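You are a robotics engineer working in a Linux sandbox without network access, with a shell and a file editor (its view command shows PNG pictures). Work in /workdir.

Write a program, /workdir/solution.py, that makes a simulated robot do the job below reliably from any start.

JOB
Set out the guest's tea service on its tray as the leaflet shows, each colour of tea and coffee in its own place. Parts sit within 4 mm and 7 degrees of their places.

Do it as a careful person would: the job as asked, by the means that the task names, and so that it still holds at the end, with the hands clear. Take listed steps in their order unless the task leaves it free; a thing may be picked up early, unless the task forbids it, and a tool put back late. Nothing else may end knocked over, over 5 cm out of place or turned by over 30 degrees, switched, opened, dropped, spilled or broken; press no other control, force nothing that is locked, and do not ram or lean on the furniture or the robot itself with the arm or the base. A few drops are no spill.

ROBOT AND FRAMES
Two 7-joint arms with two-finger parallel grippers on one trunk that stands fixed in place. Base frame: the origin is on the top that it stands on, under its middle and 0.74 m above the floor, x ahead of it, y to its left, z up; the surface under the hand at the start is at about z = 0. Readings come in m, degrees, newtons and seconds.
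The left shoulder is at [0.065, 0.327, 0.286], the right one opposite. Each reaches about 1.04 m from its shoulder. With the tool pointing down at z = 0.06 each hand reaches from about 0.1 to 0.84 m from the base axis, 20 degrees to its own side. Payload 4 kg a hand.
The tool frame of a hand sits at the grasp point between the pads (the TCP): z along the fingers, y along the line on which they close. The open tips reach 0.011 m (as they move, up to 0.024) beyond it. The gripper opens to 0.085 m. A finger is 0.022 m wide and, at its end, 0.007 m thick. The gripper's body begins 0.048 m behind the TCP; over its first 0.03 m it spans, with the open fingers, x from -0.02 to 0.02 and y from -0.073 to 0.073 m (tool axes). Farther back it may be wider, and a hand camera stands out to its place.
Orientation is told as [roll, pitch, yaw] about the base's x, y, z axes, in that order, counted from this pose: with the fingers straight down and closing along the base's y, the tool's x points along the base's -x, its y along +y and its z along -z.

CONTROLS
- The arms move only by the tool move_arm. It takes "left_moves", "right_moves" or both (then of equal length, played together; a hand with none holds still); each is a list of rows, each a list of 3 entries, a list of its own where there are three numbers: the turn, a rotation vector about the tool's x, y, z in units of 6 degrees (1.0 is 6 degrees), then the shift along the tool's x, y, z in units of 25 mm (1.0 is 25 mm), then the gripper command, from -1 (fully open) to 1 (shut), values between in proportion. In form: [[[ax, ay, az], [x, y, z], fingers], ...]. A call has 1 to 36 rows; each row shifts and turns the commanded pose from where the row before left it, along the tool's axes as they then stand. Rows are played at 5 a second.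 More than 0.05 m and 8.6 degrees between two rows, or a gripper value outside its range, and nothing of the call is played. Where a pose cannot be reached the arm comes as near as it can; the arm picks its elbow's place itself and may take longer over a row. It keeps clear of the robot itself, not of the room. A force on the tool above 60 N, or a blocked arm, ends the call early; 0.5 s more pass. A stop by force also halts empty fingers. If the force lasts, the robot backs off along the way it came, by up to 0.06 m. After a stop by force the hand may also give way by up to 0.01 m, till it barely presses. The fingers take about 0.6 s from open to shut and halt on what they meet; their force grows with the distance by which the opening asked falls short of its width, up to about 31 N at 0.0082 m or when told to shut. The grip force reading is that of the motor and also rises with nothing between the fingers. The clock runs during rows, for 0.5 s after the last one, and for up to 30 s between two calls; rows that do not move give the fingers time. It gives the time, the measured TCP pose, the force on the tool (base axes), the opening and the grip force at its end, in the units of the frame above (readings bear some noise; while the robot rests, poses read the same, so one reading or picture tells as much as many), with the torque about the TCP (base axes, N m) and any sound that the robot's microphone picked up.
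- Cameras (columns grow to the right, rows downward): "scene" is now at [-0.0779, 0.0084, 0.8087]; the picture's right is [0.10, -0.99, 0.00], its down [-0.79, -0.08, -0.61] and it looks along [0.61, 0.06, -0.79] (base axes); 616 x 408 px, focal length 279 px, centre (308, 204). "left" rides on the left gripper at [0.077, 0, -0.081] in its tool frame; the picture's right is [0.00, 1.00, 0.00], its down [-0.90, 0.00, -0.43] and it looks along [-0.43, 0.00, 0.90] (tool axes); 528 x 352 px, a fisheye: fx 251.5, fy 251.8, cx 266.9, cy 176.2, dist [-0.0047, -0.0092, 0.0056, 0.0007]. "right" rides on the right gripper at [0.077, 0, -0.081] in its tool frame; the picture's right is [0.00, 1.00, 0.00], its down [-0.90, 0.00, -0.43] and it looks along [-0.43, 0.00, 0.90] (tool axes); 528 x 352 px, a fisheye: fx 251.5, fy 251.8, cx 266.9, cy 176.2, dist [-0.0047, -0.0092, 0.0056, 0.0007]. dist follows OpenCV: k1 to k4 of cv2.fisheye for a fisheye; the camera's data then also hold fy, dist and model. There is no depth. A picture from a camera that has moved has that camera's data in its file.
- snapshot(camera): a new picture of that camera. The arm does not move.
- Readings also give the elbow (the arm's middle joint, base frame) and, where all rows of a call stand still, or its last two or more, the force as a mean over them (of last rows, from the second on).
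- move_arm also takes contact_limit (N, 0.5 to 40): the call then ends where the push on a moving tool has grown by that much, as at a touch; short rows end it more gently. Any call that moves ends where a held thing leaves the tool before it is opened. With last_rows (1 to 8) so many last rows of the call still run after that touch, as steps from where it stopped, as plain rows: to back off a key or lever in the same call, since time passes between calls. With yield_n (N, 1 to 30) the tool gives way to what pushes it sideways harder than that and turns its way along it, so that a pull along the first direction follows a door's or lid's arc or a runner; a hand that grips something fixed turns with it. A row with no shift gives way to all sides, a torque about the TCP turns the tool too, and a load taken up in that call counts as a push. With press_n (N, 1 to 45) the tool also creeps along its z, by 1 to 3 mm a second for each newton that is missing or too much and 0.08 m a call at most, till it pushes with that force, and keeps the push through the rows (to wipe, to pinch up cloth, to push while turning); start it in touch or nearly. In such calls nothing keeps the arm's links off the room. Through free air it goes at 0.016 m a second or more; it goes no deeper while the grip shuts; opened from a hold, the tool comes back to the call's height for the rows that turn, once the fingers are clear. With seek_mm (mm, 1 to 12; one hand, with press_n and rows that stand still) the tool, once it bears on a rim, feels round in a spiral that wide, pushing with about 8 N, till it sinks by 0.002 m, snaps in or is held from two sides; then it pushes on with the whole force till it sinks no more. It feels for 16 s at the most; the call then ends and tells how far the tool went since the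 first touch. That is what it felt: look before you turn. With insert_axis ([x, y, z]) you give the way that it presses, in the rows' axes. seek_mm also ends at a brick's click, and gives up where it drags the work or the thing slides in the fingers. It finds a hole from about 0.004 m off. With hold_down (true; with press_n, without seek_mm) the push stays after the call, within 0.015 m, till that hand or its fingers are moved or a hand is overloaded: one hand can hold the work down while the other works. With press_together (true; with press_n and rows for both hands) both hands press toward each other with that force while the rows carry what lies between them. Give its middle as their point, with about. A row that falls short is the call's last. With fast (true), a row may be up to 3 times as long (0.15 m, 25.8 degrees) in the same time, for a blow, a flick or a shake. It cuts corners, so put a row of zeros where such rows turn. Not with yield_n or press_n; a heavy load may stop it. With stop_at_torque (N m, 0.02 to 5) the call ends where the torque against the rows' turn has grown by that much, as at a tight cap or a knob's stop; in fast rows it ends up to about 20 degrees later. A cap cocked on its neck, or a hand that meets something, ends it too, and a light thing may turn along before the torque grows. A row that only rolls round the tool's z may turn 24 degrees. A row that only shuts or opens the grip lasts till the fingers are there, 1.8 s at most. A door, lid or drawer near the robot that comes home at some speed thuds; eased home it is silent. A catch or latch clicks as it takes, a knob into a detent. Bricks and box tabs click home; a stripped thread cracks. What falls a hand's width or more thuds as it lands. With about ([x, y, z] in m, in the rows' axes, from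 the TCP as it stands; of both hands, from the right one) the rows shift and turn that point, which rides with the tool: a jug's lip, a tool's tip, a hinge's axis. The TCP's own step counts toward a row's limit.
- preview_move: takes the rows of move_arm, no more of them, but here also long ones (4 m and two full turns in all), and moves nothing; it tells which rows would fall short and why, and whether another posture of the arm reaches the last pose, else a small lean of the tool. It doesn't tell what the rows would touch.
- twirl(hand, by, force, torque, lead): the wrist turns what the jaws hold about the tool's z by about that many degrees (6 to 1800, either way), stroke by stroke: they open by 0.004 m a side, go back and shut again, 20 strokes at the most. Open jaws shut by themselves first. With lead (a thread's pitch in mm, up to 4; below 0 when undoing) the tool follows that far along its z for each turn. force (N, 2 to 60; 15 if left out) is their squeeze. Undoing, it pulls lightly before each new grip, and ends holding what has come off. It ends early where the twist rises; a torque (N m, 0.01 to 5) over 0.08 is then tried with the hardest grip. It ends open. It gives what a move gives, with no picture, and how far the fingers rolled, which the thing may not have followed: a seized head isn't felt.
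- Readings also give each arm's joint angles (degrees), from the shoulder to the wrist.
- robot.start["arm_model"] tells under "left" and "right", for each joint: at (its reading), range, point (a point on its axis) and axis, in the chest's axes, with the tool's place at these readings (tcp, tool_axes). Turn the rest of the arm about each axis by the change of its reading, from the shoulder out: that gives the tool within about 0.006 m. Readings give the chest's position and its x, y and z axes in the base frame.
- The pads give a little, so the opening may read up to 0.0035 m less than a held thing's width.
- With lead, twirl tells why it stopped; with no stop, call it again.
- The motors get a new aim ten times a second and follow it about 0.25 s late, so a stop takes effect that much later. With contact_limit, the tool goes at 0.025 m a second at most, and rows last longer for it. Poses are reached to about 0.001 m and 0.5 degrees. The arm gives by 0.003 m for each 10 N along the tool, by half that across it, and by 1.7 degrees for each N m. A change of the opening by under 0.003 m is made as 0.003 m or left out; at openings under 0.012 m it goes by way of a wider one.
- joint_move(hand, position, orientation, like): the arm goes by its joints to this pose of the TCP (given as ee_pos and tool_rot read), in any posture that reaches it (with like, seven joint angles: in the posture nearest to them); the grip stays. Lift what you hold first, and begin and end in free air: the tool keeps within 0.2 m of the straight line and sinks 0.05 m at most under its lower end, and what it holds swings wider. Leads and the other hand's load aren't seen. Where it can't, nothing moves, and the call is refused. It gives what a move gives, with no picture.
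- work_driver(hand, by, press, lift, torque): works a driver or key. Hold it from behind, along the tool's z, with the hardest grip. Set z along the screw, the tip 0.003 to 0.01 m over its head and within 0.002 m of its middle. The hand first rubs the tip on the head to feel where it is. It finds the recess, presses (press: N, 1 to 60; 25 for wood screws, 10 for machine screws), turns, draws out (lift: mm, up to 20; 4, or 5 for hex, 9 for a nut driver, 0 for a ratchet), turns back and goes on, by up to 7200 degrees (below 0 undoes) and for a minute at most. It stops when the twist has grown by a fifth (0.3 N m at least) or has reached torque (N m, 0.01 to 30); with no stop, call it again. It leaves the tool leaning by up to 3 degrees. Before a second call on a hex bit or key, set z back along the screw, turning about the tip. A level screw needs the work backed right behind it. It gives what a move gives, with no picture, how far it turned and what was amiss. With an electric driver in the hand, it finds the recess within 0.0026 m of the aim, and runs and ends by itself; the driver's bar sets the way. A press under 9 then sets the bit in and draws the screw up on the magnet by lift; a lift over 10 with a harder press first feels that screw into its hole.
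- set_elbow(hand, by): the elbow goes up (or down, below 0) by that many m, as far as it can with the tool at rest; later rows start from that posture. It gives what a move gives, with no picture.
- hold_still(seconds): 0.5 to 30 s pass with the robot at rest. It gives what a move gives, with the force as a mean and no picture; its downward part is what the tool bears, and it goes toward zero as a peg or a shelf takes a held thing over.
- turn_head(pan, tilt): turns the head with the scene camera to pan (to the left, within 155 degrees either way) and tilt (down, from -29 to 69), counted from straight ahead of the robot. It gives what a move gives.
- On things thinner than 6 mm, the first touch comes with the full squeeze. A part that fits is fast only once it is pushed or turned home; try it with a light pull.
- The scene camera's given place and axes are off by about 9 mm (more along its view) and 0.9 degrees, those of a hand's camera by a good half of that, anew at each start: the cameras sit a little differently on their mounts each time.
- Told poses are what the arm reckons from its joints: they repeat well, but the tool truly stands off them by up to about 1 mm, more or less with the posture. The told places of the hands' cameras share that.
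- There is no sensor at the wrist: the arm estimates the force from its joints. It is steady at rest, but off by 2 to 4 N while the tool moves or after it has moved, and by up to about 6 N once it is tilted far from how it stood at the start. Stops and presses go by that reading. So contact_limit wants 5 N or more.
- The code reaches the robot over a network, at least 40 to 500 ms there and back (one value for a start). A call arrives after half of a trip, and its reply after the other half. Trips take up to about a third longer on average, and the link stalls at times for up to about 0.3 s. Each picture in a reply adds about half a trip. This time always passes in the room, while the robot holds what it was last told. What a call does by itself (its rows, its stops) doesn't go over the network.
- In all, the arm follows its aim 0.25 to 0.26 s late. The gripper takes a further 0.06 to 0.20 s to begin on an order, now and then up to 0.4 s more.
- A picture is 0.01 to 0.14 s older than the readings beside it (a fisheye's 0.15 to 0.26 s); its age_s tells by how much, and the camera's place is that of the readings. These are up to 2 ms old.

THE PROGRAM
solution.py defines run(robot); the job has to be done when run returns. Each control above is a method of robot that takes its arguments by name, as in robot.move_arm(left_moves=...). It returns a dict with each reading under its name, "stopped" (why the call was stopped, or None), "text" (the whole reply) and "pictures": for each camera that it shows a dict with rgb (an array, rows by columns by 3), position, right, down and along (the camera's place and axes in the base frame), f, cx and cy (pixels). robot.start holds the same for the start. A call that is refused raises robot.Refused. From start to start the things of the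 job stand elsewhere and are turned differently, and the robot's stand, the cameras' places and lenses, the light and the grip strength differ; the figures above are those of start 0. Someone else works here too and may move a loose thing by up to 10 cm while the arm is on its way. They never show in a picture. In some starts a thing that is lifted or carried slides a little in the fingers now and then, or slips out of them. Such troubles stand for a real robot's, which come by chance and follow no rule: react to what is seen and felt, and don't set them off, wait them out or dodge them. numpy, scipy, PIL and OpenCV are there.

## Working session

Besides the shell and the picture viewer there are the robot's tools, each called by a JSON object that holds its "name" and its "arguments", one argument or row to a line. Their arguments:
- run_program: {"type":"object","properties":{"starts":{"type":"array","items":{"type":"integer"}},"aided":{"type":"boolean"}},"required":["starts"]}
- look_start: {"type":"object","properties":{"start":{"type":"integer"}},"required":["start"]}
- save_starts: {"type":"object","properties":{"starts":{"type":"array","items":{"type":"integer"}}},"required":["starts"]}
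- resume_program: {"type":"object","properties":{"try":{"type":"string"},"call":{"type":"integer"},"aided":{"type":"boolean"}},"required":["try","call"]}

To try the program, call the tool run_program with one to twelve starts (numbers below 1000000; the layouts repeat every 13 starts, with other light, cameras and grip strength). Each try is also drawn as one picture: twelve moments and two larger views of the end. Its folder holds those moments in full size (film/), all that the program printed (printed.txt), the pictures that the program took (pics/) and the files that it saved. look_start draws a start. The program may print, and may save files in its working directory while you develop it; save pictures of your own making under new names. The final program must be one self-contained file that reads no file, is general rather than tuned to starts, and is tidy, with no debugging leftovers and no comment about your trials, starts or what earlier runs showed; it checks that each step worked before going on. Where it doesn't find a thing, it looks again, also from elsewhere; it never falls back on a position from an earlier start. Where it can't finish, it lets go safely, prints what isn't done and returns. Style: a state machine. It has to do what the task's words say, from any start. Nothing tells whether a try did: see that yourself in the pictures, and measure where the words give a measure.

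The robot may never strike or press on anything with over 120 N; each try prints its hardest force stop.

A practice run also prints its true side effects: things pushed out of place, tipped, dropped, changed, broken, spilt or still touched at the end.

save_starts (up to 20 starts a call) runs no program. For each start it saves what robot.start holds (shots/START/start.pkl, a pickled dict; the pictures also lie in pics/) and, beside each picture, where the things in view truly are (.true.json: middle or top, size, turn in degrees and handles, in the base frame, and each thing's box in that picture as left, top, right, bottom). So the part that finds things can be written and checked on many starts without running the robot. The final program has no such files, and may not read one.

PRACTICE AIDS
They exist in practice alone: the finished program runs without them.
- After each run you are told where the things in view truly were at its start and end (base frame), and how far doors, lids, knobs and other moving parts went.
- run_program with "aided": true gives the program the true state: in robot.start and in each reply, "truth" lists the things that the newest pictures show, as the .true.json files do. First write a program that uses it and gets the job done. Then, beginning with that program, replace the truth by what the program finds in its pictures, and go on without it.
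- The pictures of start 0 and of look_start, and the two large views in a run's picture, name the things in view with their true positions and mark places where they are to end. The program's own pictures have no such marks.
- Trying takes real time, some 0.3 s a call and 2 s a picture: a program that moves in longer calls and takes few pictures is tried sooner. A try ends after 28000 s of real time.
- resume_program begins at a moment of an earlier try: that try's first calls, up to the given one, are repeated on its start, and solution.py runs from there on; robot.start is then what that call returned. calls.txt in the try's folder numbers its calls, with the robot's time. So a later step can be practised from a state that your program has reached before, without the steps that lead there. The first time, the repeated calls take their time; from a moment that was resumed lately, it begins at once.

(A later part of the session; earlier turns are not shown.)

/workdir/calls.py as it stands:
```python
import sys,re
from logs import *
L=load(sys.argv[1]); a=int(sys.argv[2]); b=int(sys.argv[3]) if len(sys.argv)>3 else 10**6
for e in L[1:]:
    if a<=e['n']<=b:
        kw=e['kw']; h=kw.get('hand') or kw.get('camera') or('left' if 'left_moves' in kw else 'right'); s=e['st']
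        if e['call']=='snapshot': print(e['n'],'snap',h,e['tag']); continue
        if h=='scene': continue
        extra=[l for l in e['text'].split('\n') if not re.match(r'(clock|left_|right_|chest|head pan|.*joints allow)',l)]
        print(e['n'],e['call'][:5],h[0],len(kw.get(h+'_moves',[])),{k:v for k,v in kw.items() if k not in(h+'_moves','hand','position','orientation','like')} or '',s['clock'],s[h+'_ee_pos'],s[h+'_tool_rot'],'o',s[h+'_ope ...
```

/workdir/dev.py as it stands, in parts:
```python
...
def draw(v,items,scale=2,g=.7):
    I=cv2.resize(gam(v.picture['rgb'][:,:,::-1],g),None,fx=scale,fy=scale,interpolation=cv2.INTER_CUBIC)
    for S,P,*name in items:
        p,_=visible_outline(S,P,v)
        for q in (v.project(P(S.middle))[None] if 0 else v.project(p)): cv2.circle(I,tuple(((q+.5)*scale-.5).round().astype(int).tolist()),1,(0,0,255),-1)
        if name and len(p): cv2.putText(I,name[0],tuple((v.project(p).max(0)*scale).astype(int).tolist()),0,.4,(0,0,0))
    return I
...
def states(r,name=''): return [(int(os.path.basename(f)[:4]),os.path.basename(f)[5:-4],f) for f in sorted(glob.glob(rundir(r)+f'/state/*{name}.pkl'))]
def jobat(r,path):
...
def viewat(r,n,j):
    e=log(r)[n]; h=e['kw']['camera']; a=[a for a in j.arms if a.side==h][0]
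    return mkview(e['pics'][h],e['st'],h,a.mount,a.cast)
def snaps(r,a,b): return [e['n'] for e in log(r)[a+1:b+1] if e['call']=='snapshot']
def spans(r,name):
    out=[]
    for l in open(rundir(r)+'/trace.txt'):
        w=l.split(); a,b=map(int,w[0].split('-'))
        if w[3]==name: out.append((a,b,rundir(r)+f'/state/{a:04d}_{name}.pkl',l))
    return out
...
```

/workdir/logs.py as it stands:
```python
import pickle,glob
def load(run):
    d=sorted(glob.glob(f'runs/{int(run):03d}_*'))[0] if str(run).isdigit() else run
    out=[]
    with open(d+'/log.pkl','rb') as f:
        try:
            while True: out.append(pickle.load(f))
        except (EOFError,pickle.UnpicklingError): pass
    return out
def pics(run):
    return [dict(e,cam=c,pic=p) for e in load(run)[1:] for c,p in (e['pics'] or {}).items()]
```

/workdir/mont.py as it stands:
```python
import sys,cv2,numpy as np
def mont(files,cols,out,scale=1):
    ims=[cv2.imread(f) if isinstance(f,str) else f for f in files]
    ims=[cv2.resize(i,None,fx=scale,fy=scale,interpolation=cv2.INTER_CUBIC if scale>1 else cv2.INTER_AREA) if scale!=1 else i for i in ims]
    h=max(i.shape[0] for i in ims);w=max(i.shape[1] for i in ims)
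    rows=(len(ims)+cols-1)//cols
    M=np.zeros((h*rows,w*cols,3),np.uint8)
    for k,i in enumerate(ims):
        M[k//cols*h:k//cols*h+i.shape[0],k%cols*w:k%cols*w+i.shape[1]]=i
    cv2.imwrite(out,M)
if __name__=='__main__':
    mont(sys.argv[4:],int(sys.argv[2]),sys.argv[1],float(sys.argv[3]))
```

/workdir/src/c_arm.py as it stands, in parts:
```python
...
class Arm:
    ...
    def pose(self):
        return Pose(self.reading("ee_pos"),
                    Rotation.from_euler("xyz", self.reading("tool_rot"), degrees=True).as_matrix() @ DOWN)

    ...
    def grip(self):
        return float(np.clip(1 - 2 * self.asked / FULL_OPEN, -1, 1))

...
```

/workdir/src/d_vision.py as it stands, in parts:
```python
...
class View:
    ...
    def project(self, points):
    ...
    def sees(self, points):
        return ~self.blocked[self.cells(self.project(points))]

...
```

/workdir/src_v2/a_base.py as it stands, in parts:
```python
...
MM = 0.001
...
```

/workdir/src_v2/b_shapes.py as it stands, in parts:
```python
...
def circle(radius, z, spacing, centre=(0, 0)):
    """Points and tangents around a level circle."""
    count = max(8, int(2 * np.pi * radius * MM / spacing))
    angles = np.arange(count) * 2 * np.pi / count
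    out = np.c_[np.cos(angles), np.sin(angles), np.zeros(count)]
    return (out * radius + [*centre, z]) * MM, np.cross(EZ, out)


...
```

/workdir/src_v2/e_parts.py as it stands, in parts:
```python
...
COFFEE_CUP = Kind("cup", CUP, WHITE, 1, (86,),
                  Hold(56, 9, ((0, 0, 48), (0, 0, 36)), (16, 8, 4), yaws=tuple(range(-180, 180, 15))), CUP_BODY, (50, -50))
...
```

```bash
cd /workdir && cat >> dev.py <<'E'
def show(r,ns,items=lambda j,v:[],st=None,cols=3,scale=1.25,out='v/a.png'):
    ims=[]; S=states(r)
    for n in ns:
        f=st or [s for s in S if s[0]<n][-1][2]; j=jobat(r,f); v=viewat(r,n,j); I=draw(v,items(j,v),scale); cv2.putText(I,str(n),(5,20),0,.7,(0,0,255),2); ims.append(I)
    while len(ims)%cols: ims.append(ims[0]*0)
    cv2.imwrite(out,np.vstack([np.hstack(ims[i:i+cols]) for i in range(0,len(ims),cols)]))
def planinfo(r,f):
    j=jobat(r,f); p=j.plan; th=p.thing; T=th.pose@p.grip; G=p.goal@p.grip
    d=lambda P:f'{P.p.round(3)} z{P.R[:,2].round(2)} x{P.R[:,0].round(2)}'
    print(os.path.basename(f),p.arm.side,'cost',round(p.cost,1),'open',p.taking,p.leaving,'place',bool(p.place),'\n  part',d(th.pose),'\n  goal',d(p.goal),'\n  tool',d(T),'\n  toolgoal',d(G),'\n  grip',(p.grip.p/MM).round(),p.grip.R[:,2].round(2),p.grip.R[:,1].round(2))
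E
python - <<'E'
from dev import *
r='019_start1'
for a,b,f,l in spans(r,'grasp')[4:8]: planinfo(r,f)
show(r,snaps(r,124,138)[:3]+snaps(r,138,170),lambda j,v:[t.shape for t in j.loose if t.kind is COFFEE_CUP])
E
python calls.py runs/019_start1 143 158 | cut -c1-220
```

```text
0145_grasp.pkl right cost 21.1 open 70 66 place False 
  part [ 0.687 -0.051  0.025] z[-0.51 -0.86  0.08] x[ 0.85 -0.52 -0.1 ] 
  goal [0.536 0.02  0.034] z[-0.86 -0.5   0.07] x[ 0.34 -0.69 -0.64] 
  tool [ 0.664 -0.077  0.042] z[ 0.31 -0.27 -0.91] x[ 0.51  0.86 -0.08] 
  toolgoal [0.507 0.    0.052] z[-0.15  0.12 -0.98] x[ 0.86  0.5  -0.07] 
  grip [-8. 13. 36.] [ 0.5  -0.87  0.  ] [0.87 0.5  0.  ]
0199_grasp.pkl left cost 8.7 open 70 66 place False 
  part [0.536 0.019 0.034] z[-0.86 -0.51  0.08] x[ 0.35 -0.69 -0.63] 
  goal [0.536 0.02  0.034] z[-0.86 -0.5   0.07] x[ 0.34 -0.69 -0.64] 
  tool [ 0.495 -0.005  0.042] z[-0.02 -0.12 -0.99] x[-0.86 -0.51  0.08] 
  toolgoal [ 0.494 -0.004  0.041] z[-0.02 -0.11 -0.99] x[-0.86 -0.5   0.07] 
  grip [-2.  2. 48.] [ 0.71 -0.71  0.  ] [-0.71 -0.71 -0.  ]
0230_grasp.pkl left cost 9.5 open 70 66 place False 
  part [0.536 0.019 0.034] z[-0.87 -0.49  0.08] x[ 0.32 -0.68 -0.65] 
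  goal [0.506 0.    0.009] z[0. 0. 1.] x[1. 0. 0.] 
  tool [ 0.492 -0.005  0.041] z[ 0.59  0.27 -0.76] x[-0.64 -0.42 -0.64] 
  toolgoal [0.504 0.002 0.059] z[ 0.5  -0.5  -0.71] x[ 0.5  -0.5   0.71] 
  grip [-2.  2. 50.] [ 0.5  -0.5  -0.71] [-0.71 -0.71 -0.  ]
0258_grasp.pkl left cost 8.8 open 70 66 place False 
  part [0.536 0.02  0.034] z[-0.86 -0.5   0.08] x[ 0.34 -0.69 -0.64] 
  goal [0.536 0.02  0.034] z[-0.86 -0.5   0.07] x[ 0.34 -0.69 -0.64] 
  tool [ 0.495 -0.004  0.042] z[-0.02 -0.11 -0.99] x[-0.86 -0.5   0.08] 
  toolgoal [ 0.494 -0.004  0.041] z[-0.02 -0.11 -0.99] x[-0.86 -0.5   0.07] 
  grip [-2.  2. 48.] [ 0.71 -0.71 -0.  ] [-0.71 -0.71  0.  ]
143 snap right approach:cup
144 move_ r 3  333.4 [0.639, -0.0638, 0.1054] [24.3, -4.4, -120.8] o 0.07 0.1 F [-0.1, 0.2, 0.4]   
145 move_ r 4  334.9 [0.649, -0.0686, 0.0818] [24.2, -4.4, -120.9] o 0.07 0.1 F [-1.0, -1.1, 0.3]   
146 move_ r 12 {'contact_limit': 6.0} 337.9 [0.6638, -0.0777, 0.0409] [24.2, -4.5, -120.9] o 0.07 0.2 F [-1.5, -1.4, 0.4]   
147 snap right grasp:cup
148 move_ r 3  339.8 [0.6637, -0.0775, 0.0414] [24.2, -4.4, -120.8] o 0.0568 17.9 F [-2.2, -0.5, 1.0]   
149 move_ r 3  341.0 [0.664, -0.0777, 0.0534] [24.1, -4.4, -120.9] o 0.0568 17.9 F [-1.7, -1.2, -1.4]   
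150 move_ r 34  348.5 [0.5061, -0.0002, 0.0721] [-9.8, -4.0, -150.1] o 0.0568 17.8 F [-1.5, -1.8, -0.5]   
151 snap right aim:cup
152 move_ r 2  350.0 [0.5063, -0.0001, 0.073] [-10.3, -3.9, -150.0] o 0.0568 18.2 F [-1.5, -2.3, -1.3]   
153 move_ r 23 {'contact_limit': 6.0} 354.8 [0.5068, 0.0006, 0.0524] [-10.3, -4.0, -150.0] o 0.0568 17.3 F [-0.3, 0.0, -0.9]  stopped in row 21 (right hand): the force on the tool changed by as much as was asked; the com
154 move_ r 3  356.3 [0.5068, 0.0006, 0.0523] [-10.3, -4.0, -150.0] o 0.0656 0.1 F [-0.2, -0.1, -1.3]   
155 move_ r 4  357.7 [0.5085, -0.0034, 0.0728] [-10.3, -3.9, -150.0] o 0.0656 0.1 F [-1.1, -0.9, 0.4]   
156 move_ r 3  358.9 [0.5109, -0.0079, 0.1078] [-10.3, -3.9, -150.0] o 0.0656 0.0 F [0.0, -1.5, -1.0]   
157 move_ r 3  360.9 [0.511, -0.0081, 0.1076] [-10.3, -3.9, -150.0] o 0.0852 0.0 F [-1.4, -0.3, -0.5]   
158 snap right verify:cup
```

View /workdir/v/a.png

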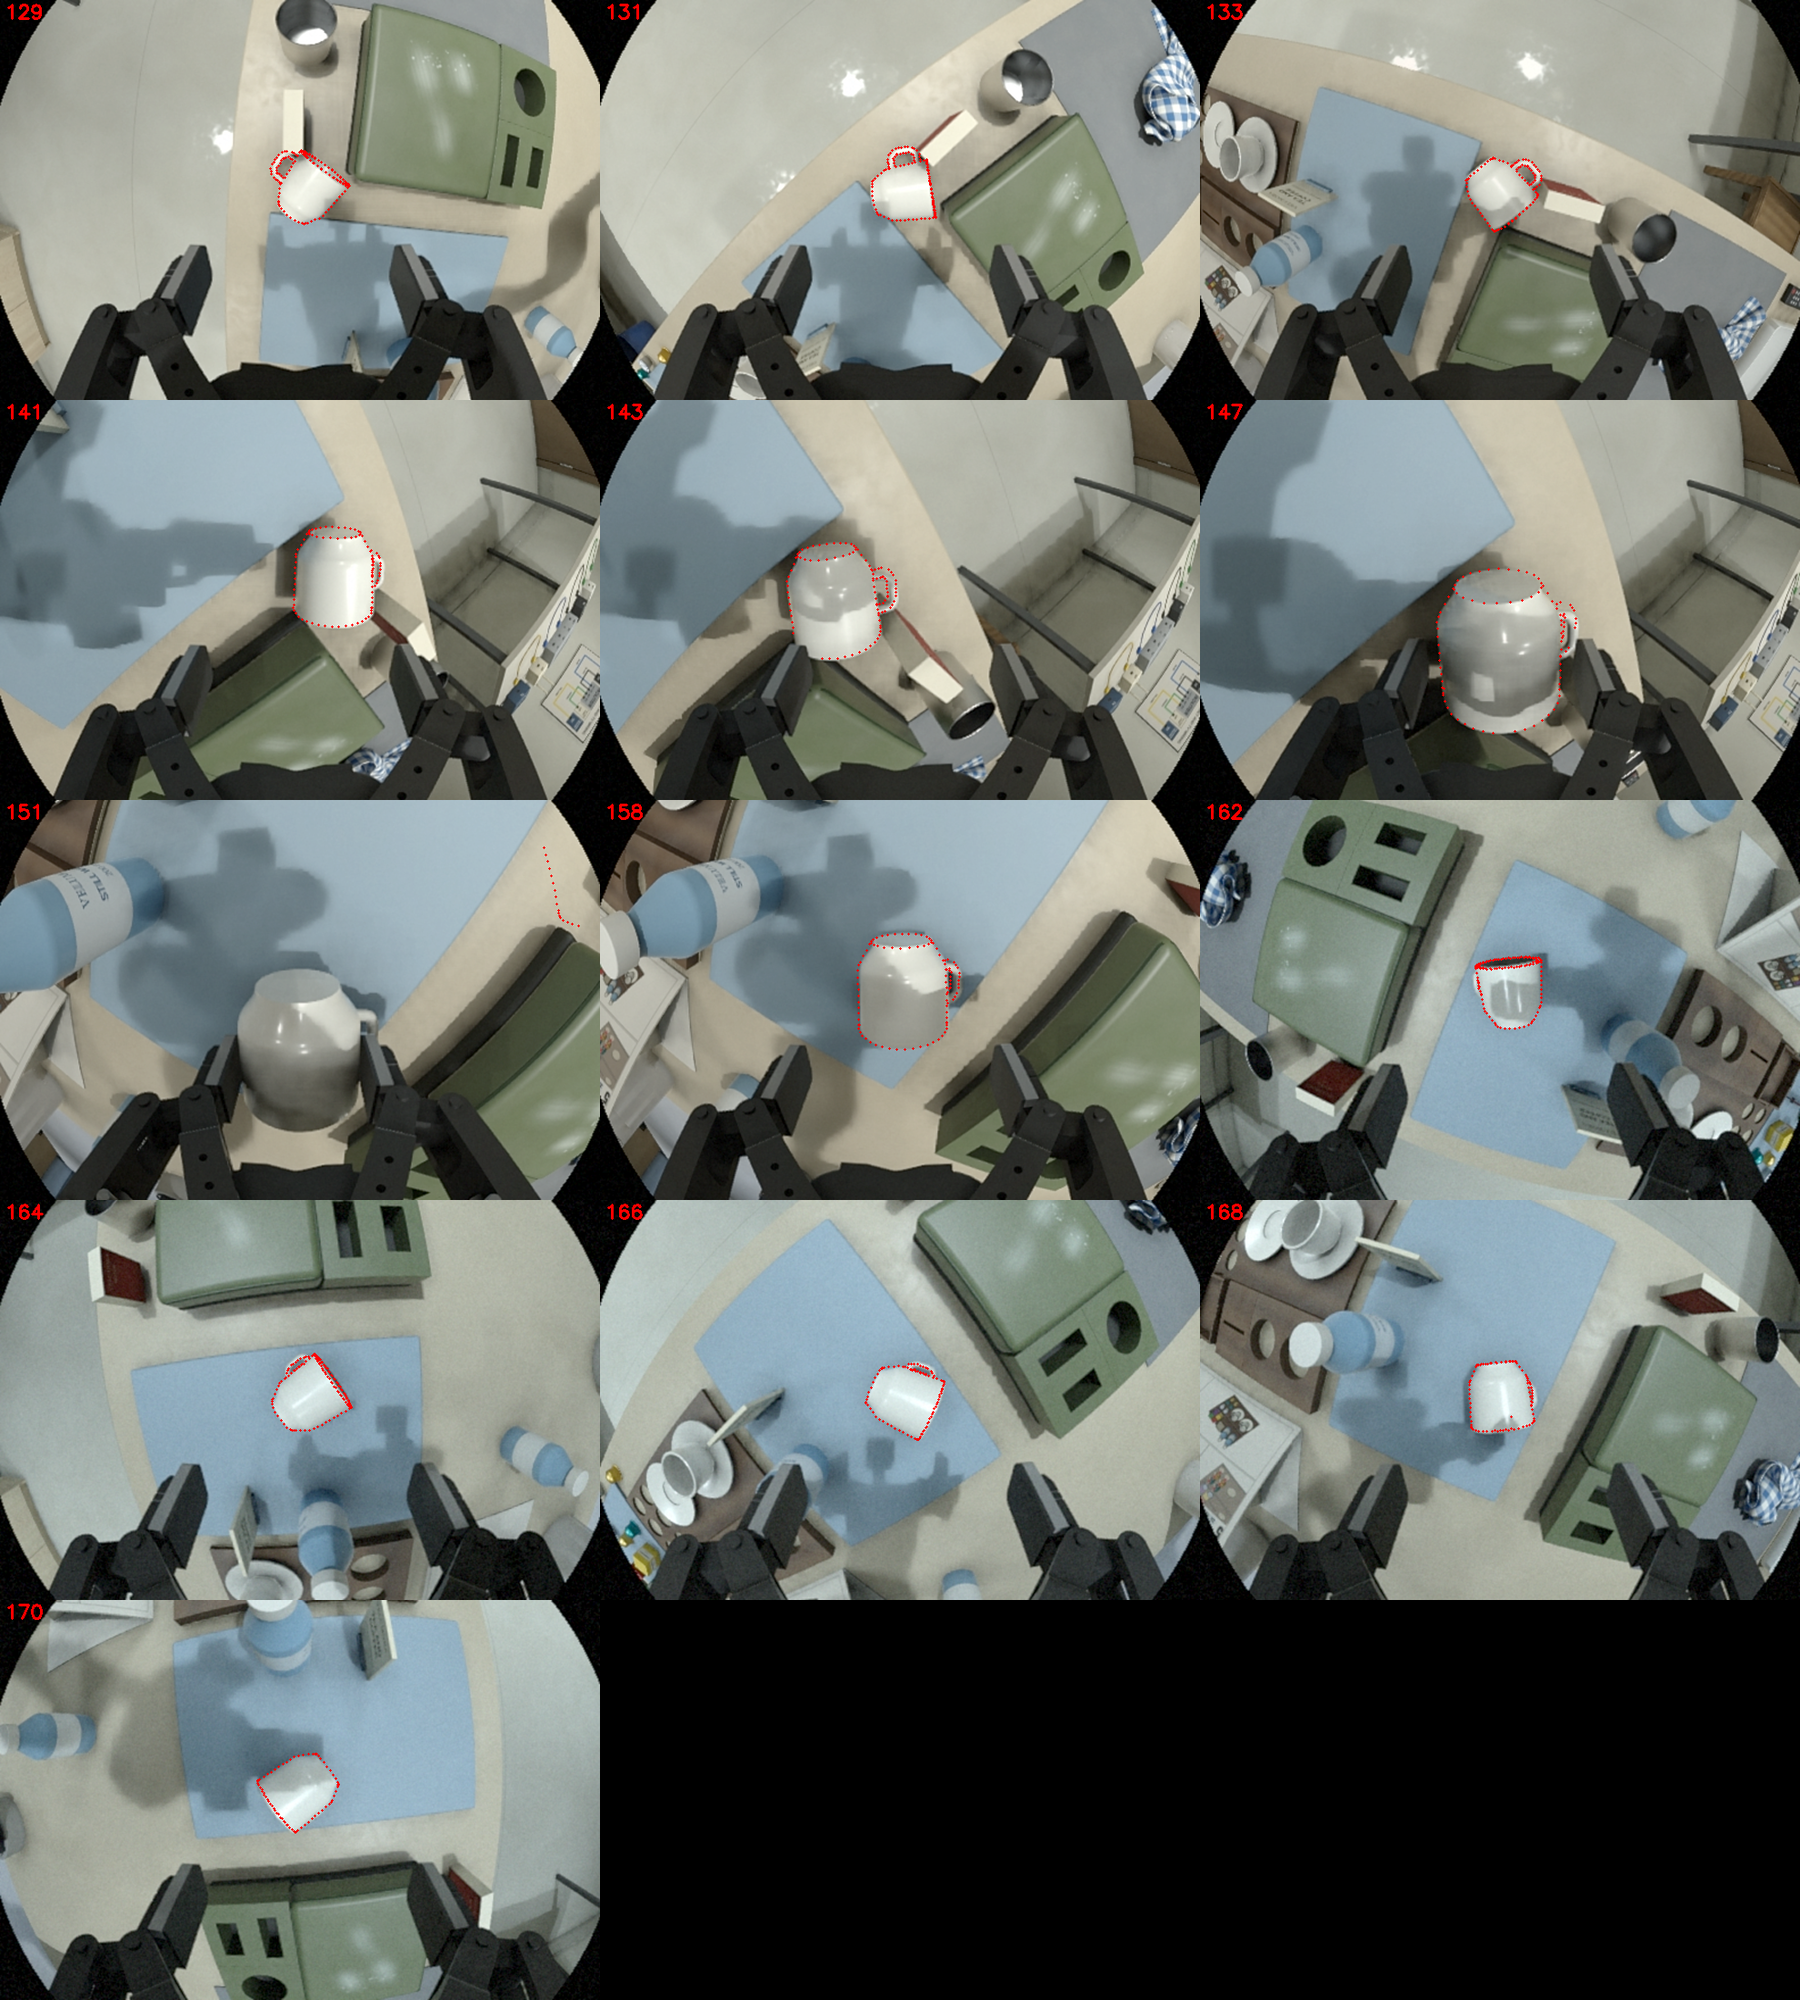

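```bash
cd /workdir && python calls.py runs/019_start1 170 176 | cut -c1-200;  python calls.py runs/019_start1 226 234 | cut -c1-200; python calls.py runs/019_start1 288 293 | cut -c1-200; python - <<'E'
from dev import *
r='019_start1'
show(r,snaps(r,170,175)+snaps(r,223,240),lambda j,v:[t.shape for t in j.loose if t.kind is COFFEE_CUP],st=spans(r,'grasp')[6][2])
E
```

```text
170 snap left study
171 joint l 0  404.1 [0.4864, -0.0583, 0.2001] [4.4, -44.9, 26.9] o 0.0852 0.1 F [1.1, -0.5, -1.8]   
172 move_ l 6  405.9 [0.4863, -0.0583, 0.0935] [4.4, -44.9, 26.9] o 0.0852 0.0 F [1.9, -1.9, -0.4]   
173 snap left approach:cup
174 move_ l 6  407.9 [0.4468, 0.0111, 0.0939] [4.3, -44.9, 27.0] o 0.0852 0.0 F [2.0, -1.9, -1.7]   
175 snap left approach:cup
176 move_ l 4  409.7 [0.4467, 0.0107, 0.201] [4.2, -44.7, 26.9] o 0.0852 0.0 F [0.2, -3.1, -2.5]   
226 snap left approach:cup
227 move_ l 6  542.6 [0.4445, 0.0172, 0.0852] [-8.8, -40.7, 36.3] o 0.0848 0.1 F [1.1, -1.4, -2.3]   
228 snap left approach:cup
229 move_ l 3  544.2 [0.4903, -0.002, 0.0845] [-5.5, -40.3, 33.4] o 0.07 0.1 F [-0.1, -1.4, -1.4]   
230 move_ l 2  545.2 [0.4903, -0.0029, 0.0805] [-5.6, -40.4, 33.3] o 0.07 0.1 F [0.5, -2.1, -0.2]   
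231 move_ l 12 {'contact_limit': 6.0} 548.3 [0.4917, -0.0056, 0.0406] [-5.6, -40.4, 33.4] o 0.07 0.0 F [0.7, -0.7, -0.2]   
232 snap left grasp:cup
233 move_ l 5  550.2 [0.4898, -0.0008, 0.1102] [-5.6, -40.3, 33.4] o 0.07 0.0 F [1.1, -0.2, -1.7]   
234 move_ l 4  551.6 [0.4891, -0.0013, 0.1992] [-5.6, -40.2, 33.4] o 0.07 0.0 F [2.2, -0.4, -2.1]   
288 move_ l 3  689.7 [0.4891, -0.0018, 0.0841] [-6.7, -40.4, 34.4] o 0.0704 0.0 F [1.6, 0.4, -1.6]   
289 move_ l 2  690.7 [0.4887, -0.0025, 0.0812] [-6.8, -40.4, 34.3] o 0.0704 0.0 F [2.3, -0.9, -1.0]   
290 move_ l 12 {'contact_limit': 6.0} 693.7 [0.4915, -0.0054, 0.0402] [-6.8, -40.4, 34.4] o 0.0704 0.1 F [1.9, -0.8, -0.6]   
291 snap left grasp:cup
292 move_ l 5  695.6 [0.4871, 0.0002, 0.1109] [-6.8, -40.4, 34.4] o 0.0704 0.0 F [1.4, -1.5, -2.1]   
293 move_ l 4  697.0 [0.4875, 0.0001, 0.1995] [-6.8, -40.3, 34.4] o 0.0704 0.1 F [1.6, -0.2, -2.6]   
```

View /workdir/v/a.png

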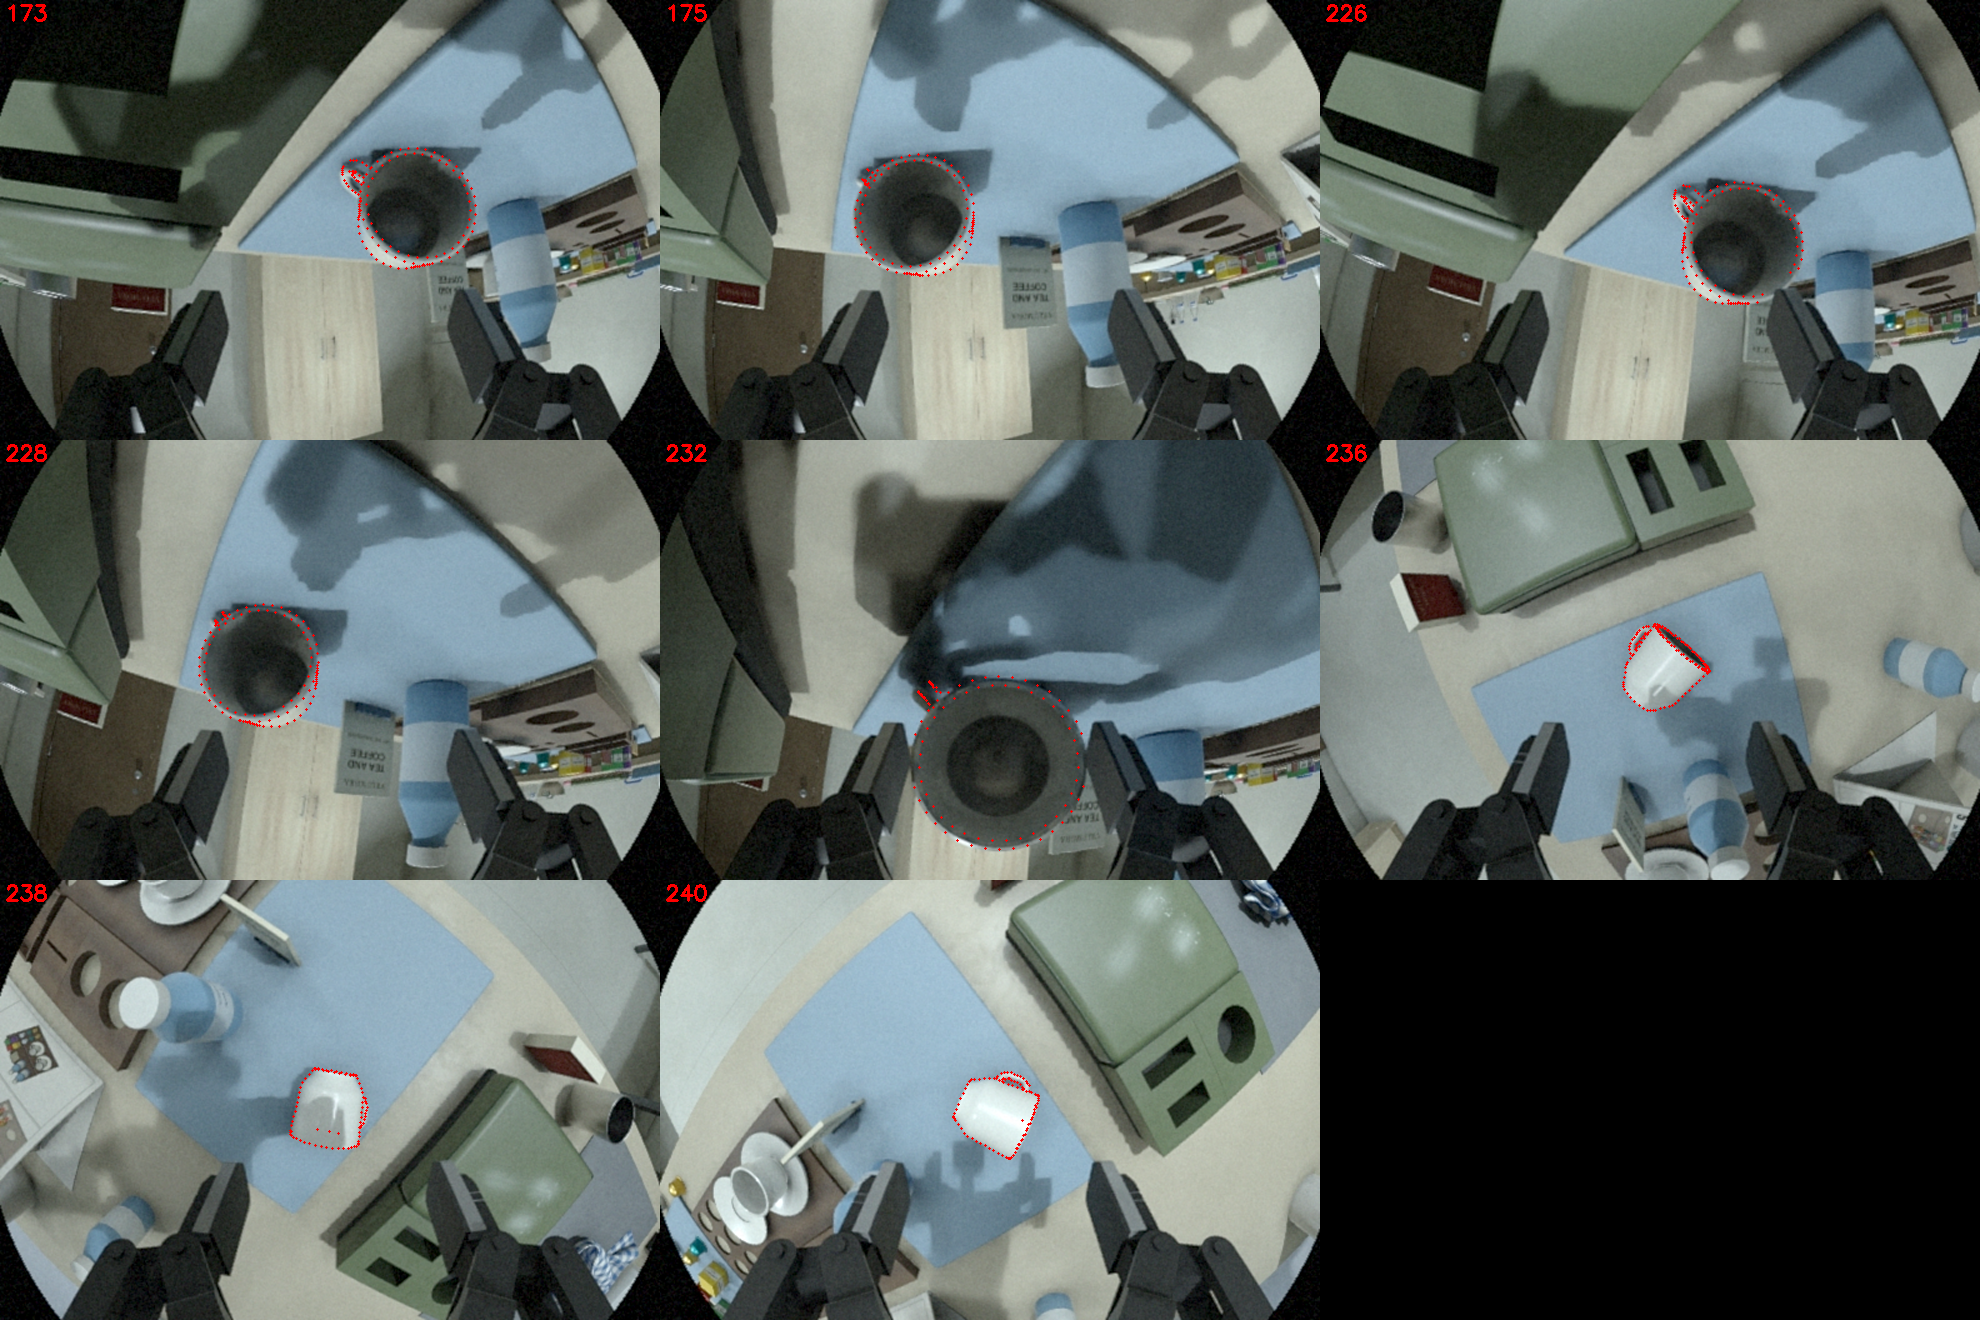

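```bash
cd /workdir && python calls.py runs/019_start10 113 123 | cut -c1-220; python - <<'E'
from dev import *
r='019_start10'
for a,b,f,l in spans(r,'grasp')[3:5]: planinfo(r,f)
j=jobat(r,spans(r,'grasp')[3][2])
ims=[]
for n in snaps(r,102,135):
    j=jobat(r,[s for s in states(r) if s[0]>=n][0][2]); v=viewat(r,n,j); I=draw(v,[t.shape for t in j.loose if t.kind is COFFEE_CUP],1.25)
    c=j.table.clutter; c=c[c[:,2]<.03]*[1,1,0]
    for q in v.project(c[v.sees(c)]): cv2.circle(I,tuple((q*1.25).astype(int).tolist()),0,(255,0,0),-1)
    cv2.putText(I,str(n),(5,20),0,.7,(0,0,255),2); ims.append(I)
while len(ims)%3: ims.append(ims[0]*0)
cv2.imwrite('v/a.png',np.vstack([np.hstack(ims[i:i+3]) for i in range(0,len(ims),3)]))
E
```

```text
113 snap left study
114 joint l 0  292.1 [0.7639, 0.0343, 0.2] [-3.7, 20.1, 118.0] o 0.0853 0.0 F [0.1, -0.6, 0.4]   
115 move_ l 6  294.1 [0.7638, 0.0344, 0.0898] [-3.7, 20.1, 118.0] o 0.0853 0.1 F [-1.3, 0.0, 0.8]   
116 snap left approach:cup
117 move_ l 6  296.6 [0.6942, -0.0044, 0.0899] [-3.7, 20.1, 118.0] o 0.0853 0.1 F [-0.6, -0.1, -1.3]   
118 snap left approach:cup
119 move_ l 3  298.5 [0.7342, 0.0012, 0.0896] [-5.6, 18.8, 116.9] o 0.07 0.0 F [-1.6, 1.1, -0.3]   
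120 move_ l 2  299.7 [0.735, 0.0011, 0.074] [-5.6, 18.9, 116.9] o 0.07 0.0 F [-0.8, 0.8, 0.5]   
121 move_ l 12 {'contact_limit': 6.0} 303.0 [0.7397, 0.0027, 0.037] [-5.5, 19.0, 116.8] o 0.0704 1.8 F [-3.0, 0.1, 4.0]   
122 move_ l 5  304.8 [0.733, -0.0004, 0.1035] [-5.7, 19.1, 116.9] o 0.07 0.1 F [-1.7, 0.0, 0.1]   
123 move_ l 4  306.5 [0.7333, 0.0001, 0.2] [-5.8, 19.1, 116.9] o 0.07 0.1 F [-1.0, -1.0, 0.2]   
0120_grasp.pkl left cost 10.0 open 70 66 place False 
  part [0.717 0.044 0.027] z[ 0.47 -0.88  0.07] x[-0.53 -0.35 -0.77] 
  goal [0.588 0.116 0.034] z[-0.86 -0.5   0.07] x[-0.42  0.64 -0.64] 
  tool [0.739 0.003 0.034] z[ 0.24 -0.24 -0.94] x[ 0.43 -0.84  0.33] 
  toolgoal [0.547 0.092 0.041] z[-0.32 -0.09 -0.94] x[-0.81 -0.49  0.32] 
  grip [-2. -2. 47.] [0.68 0.68 0.26] [ 0.71 -0.71  0.  ]
0176_grasp.pkl right cost 15.6 open 62 66 place False 
  part [0.717 0.045 0.026] z[ 0.5  -0.87  0.03] x[-0.52 -0.27  0.81] 
  goal [0.655 0.111 0.009] z[0. 0. 1.] x[ 0.5  -0.87  0.  ] 
  tool [0.741 0.001 0.031] z[ 0.03  0.57 -0.82] x[-0.59  0.67  0.44] 
  toolgoal [0.656 0.108 0.059] z[-0.22  0.84 -0.5 ] x[ 0.13 -0.48 -0.87] 
  grip [ 3. -1. 50.] [-0.84  0.22 -0.5 ] [-0.26 -0.97 -0.  ]
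```

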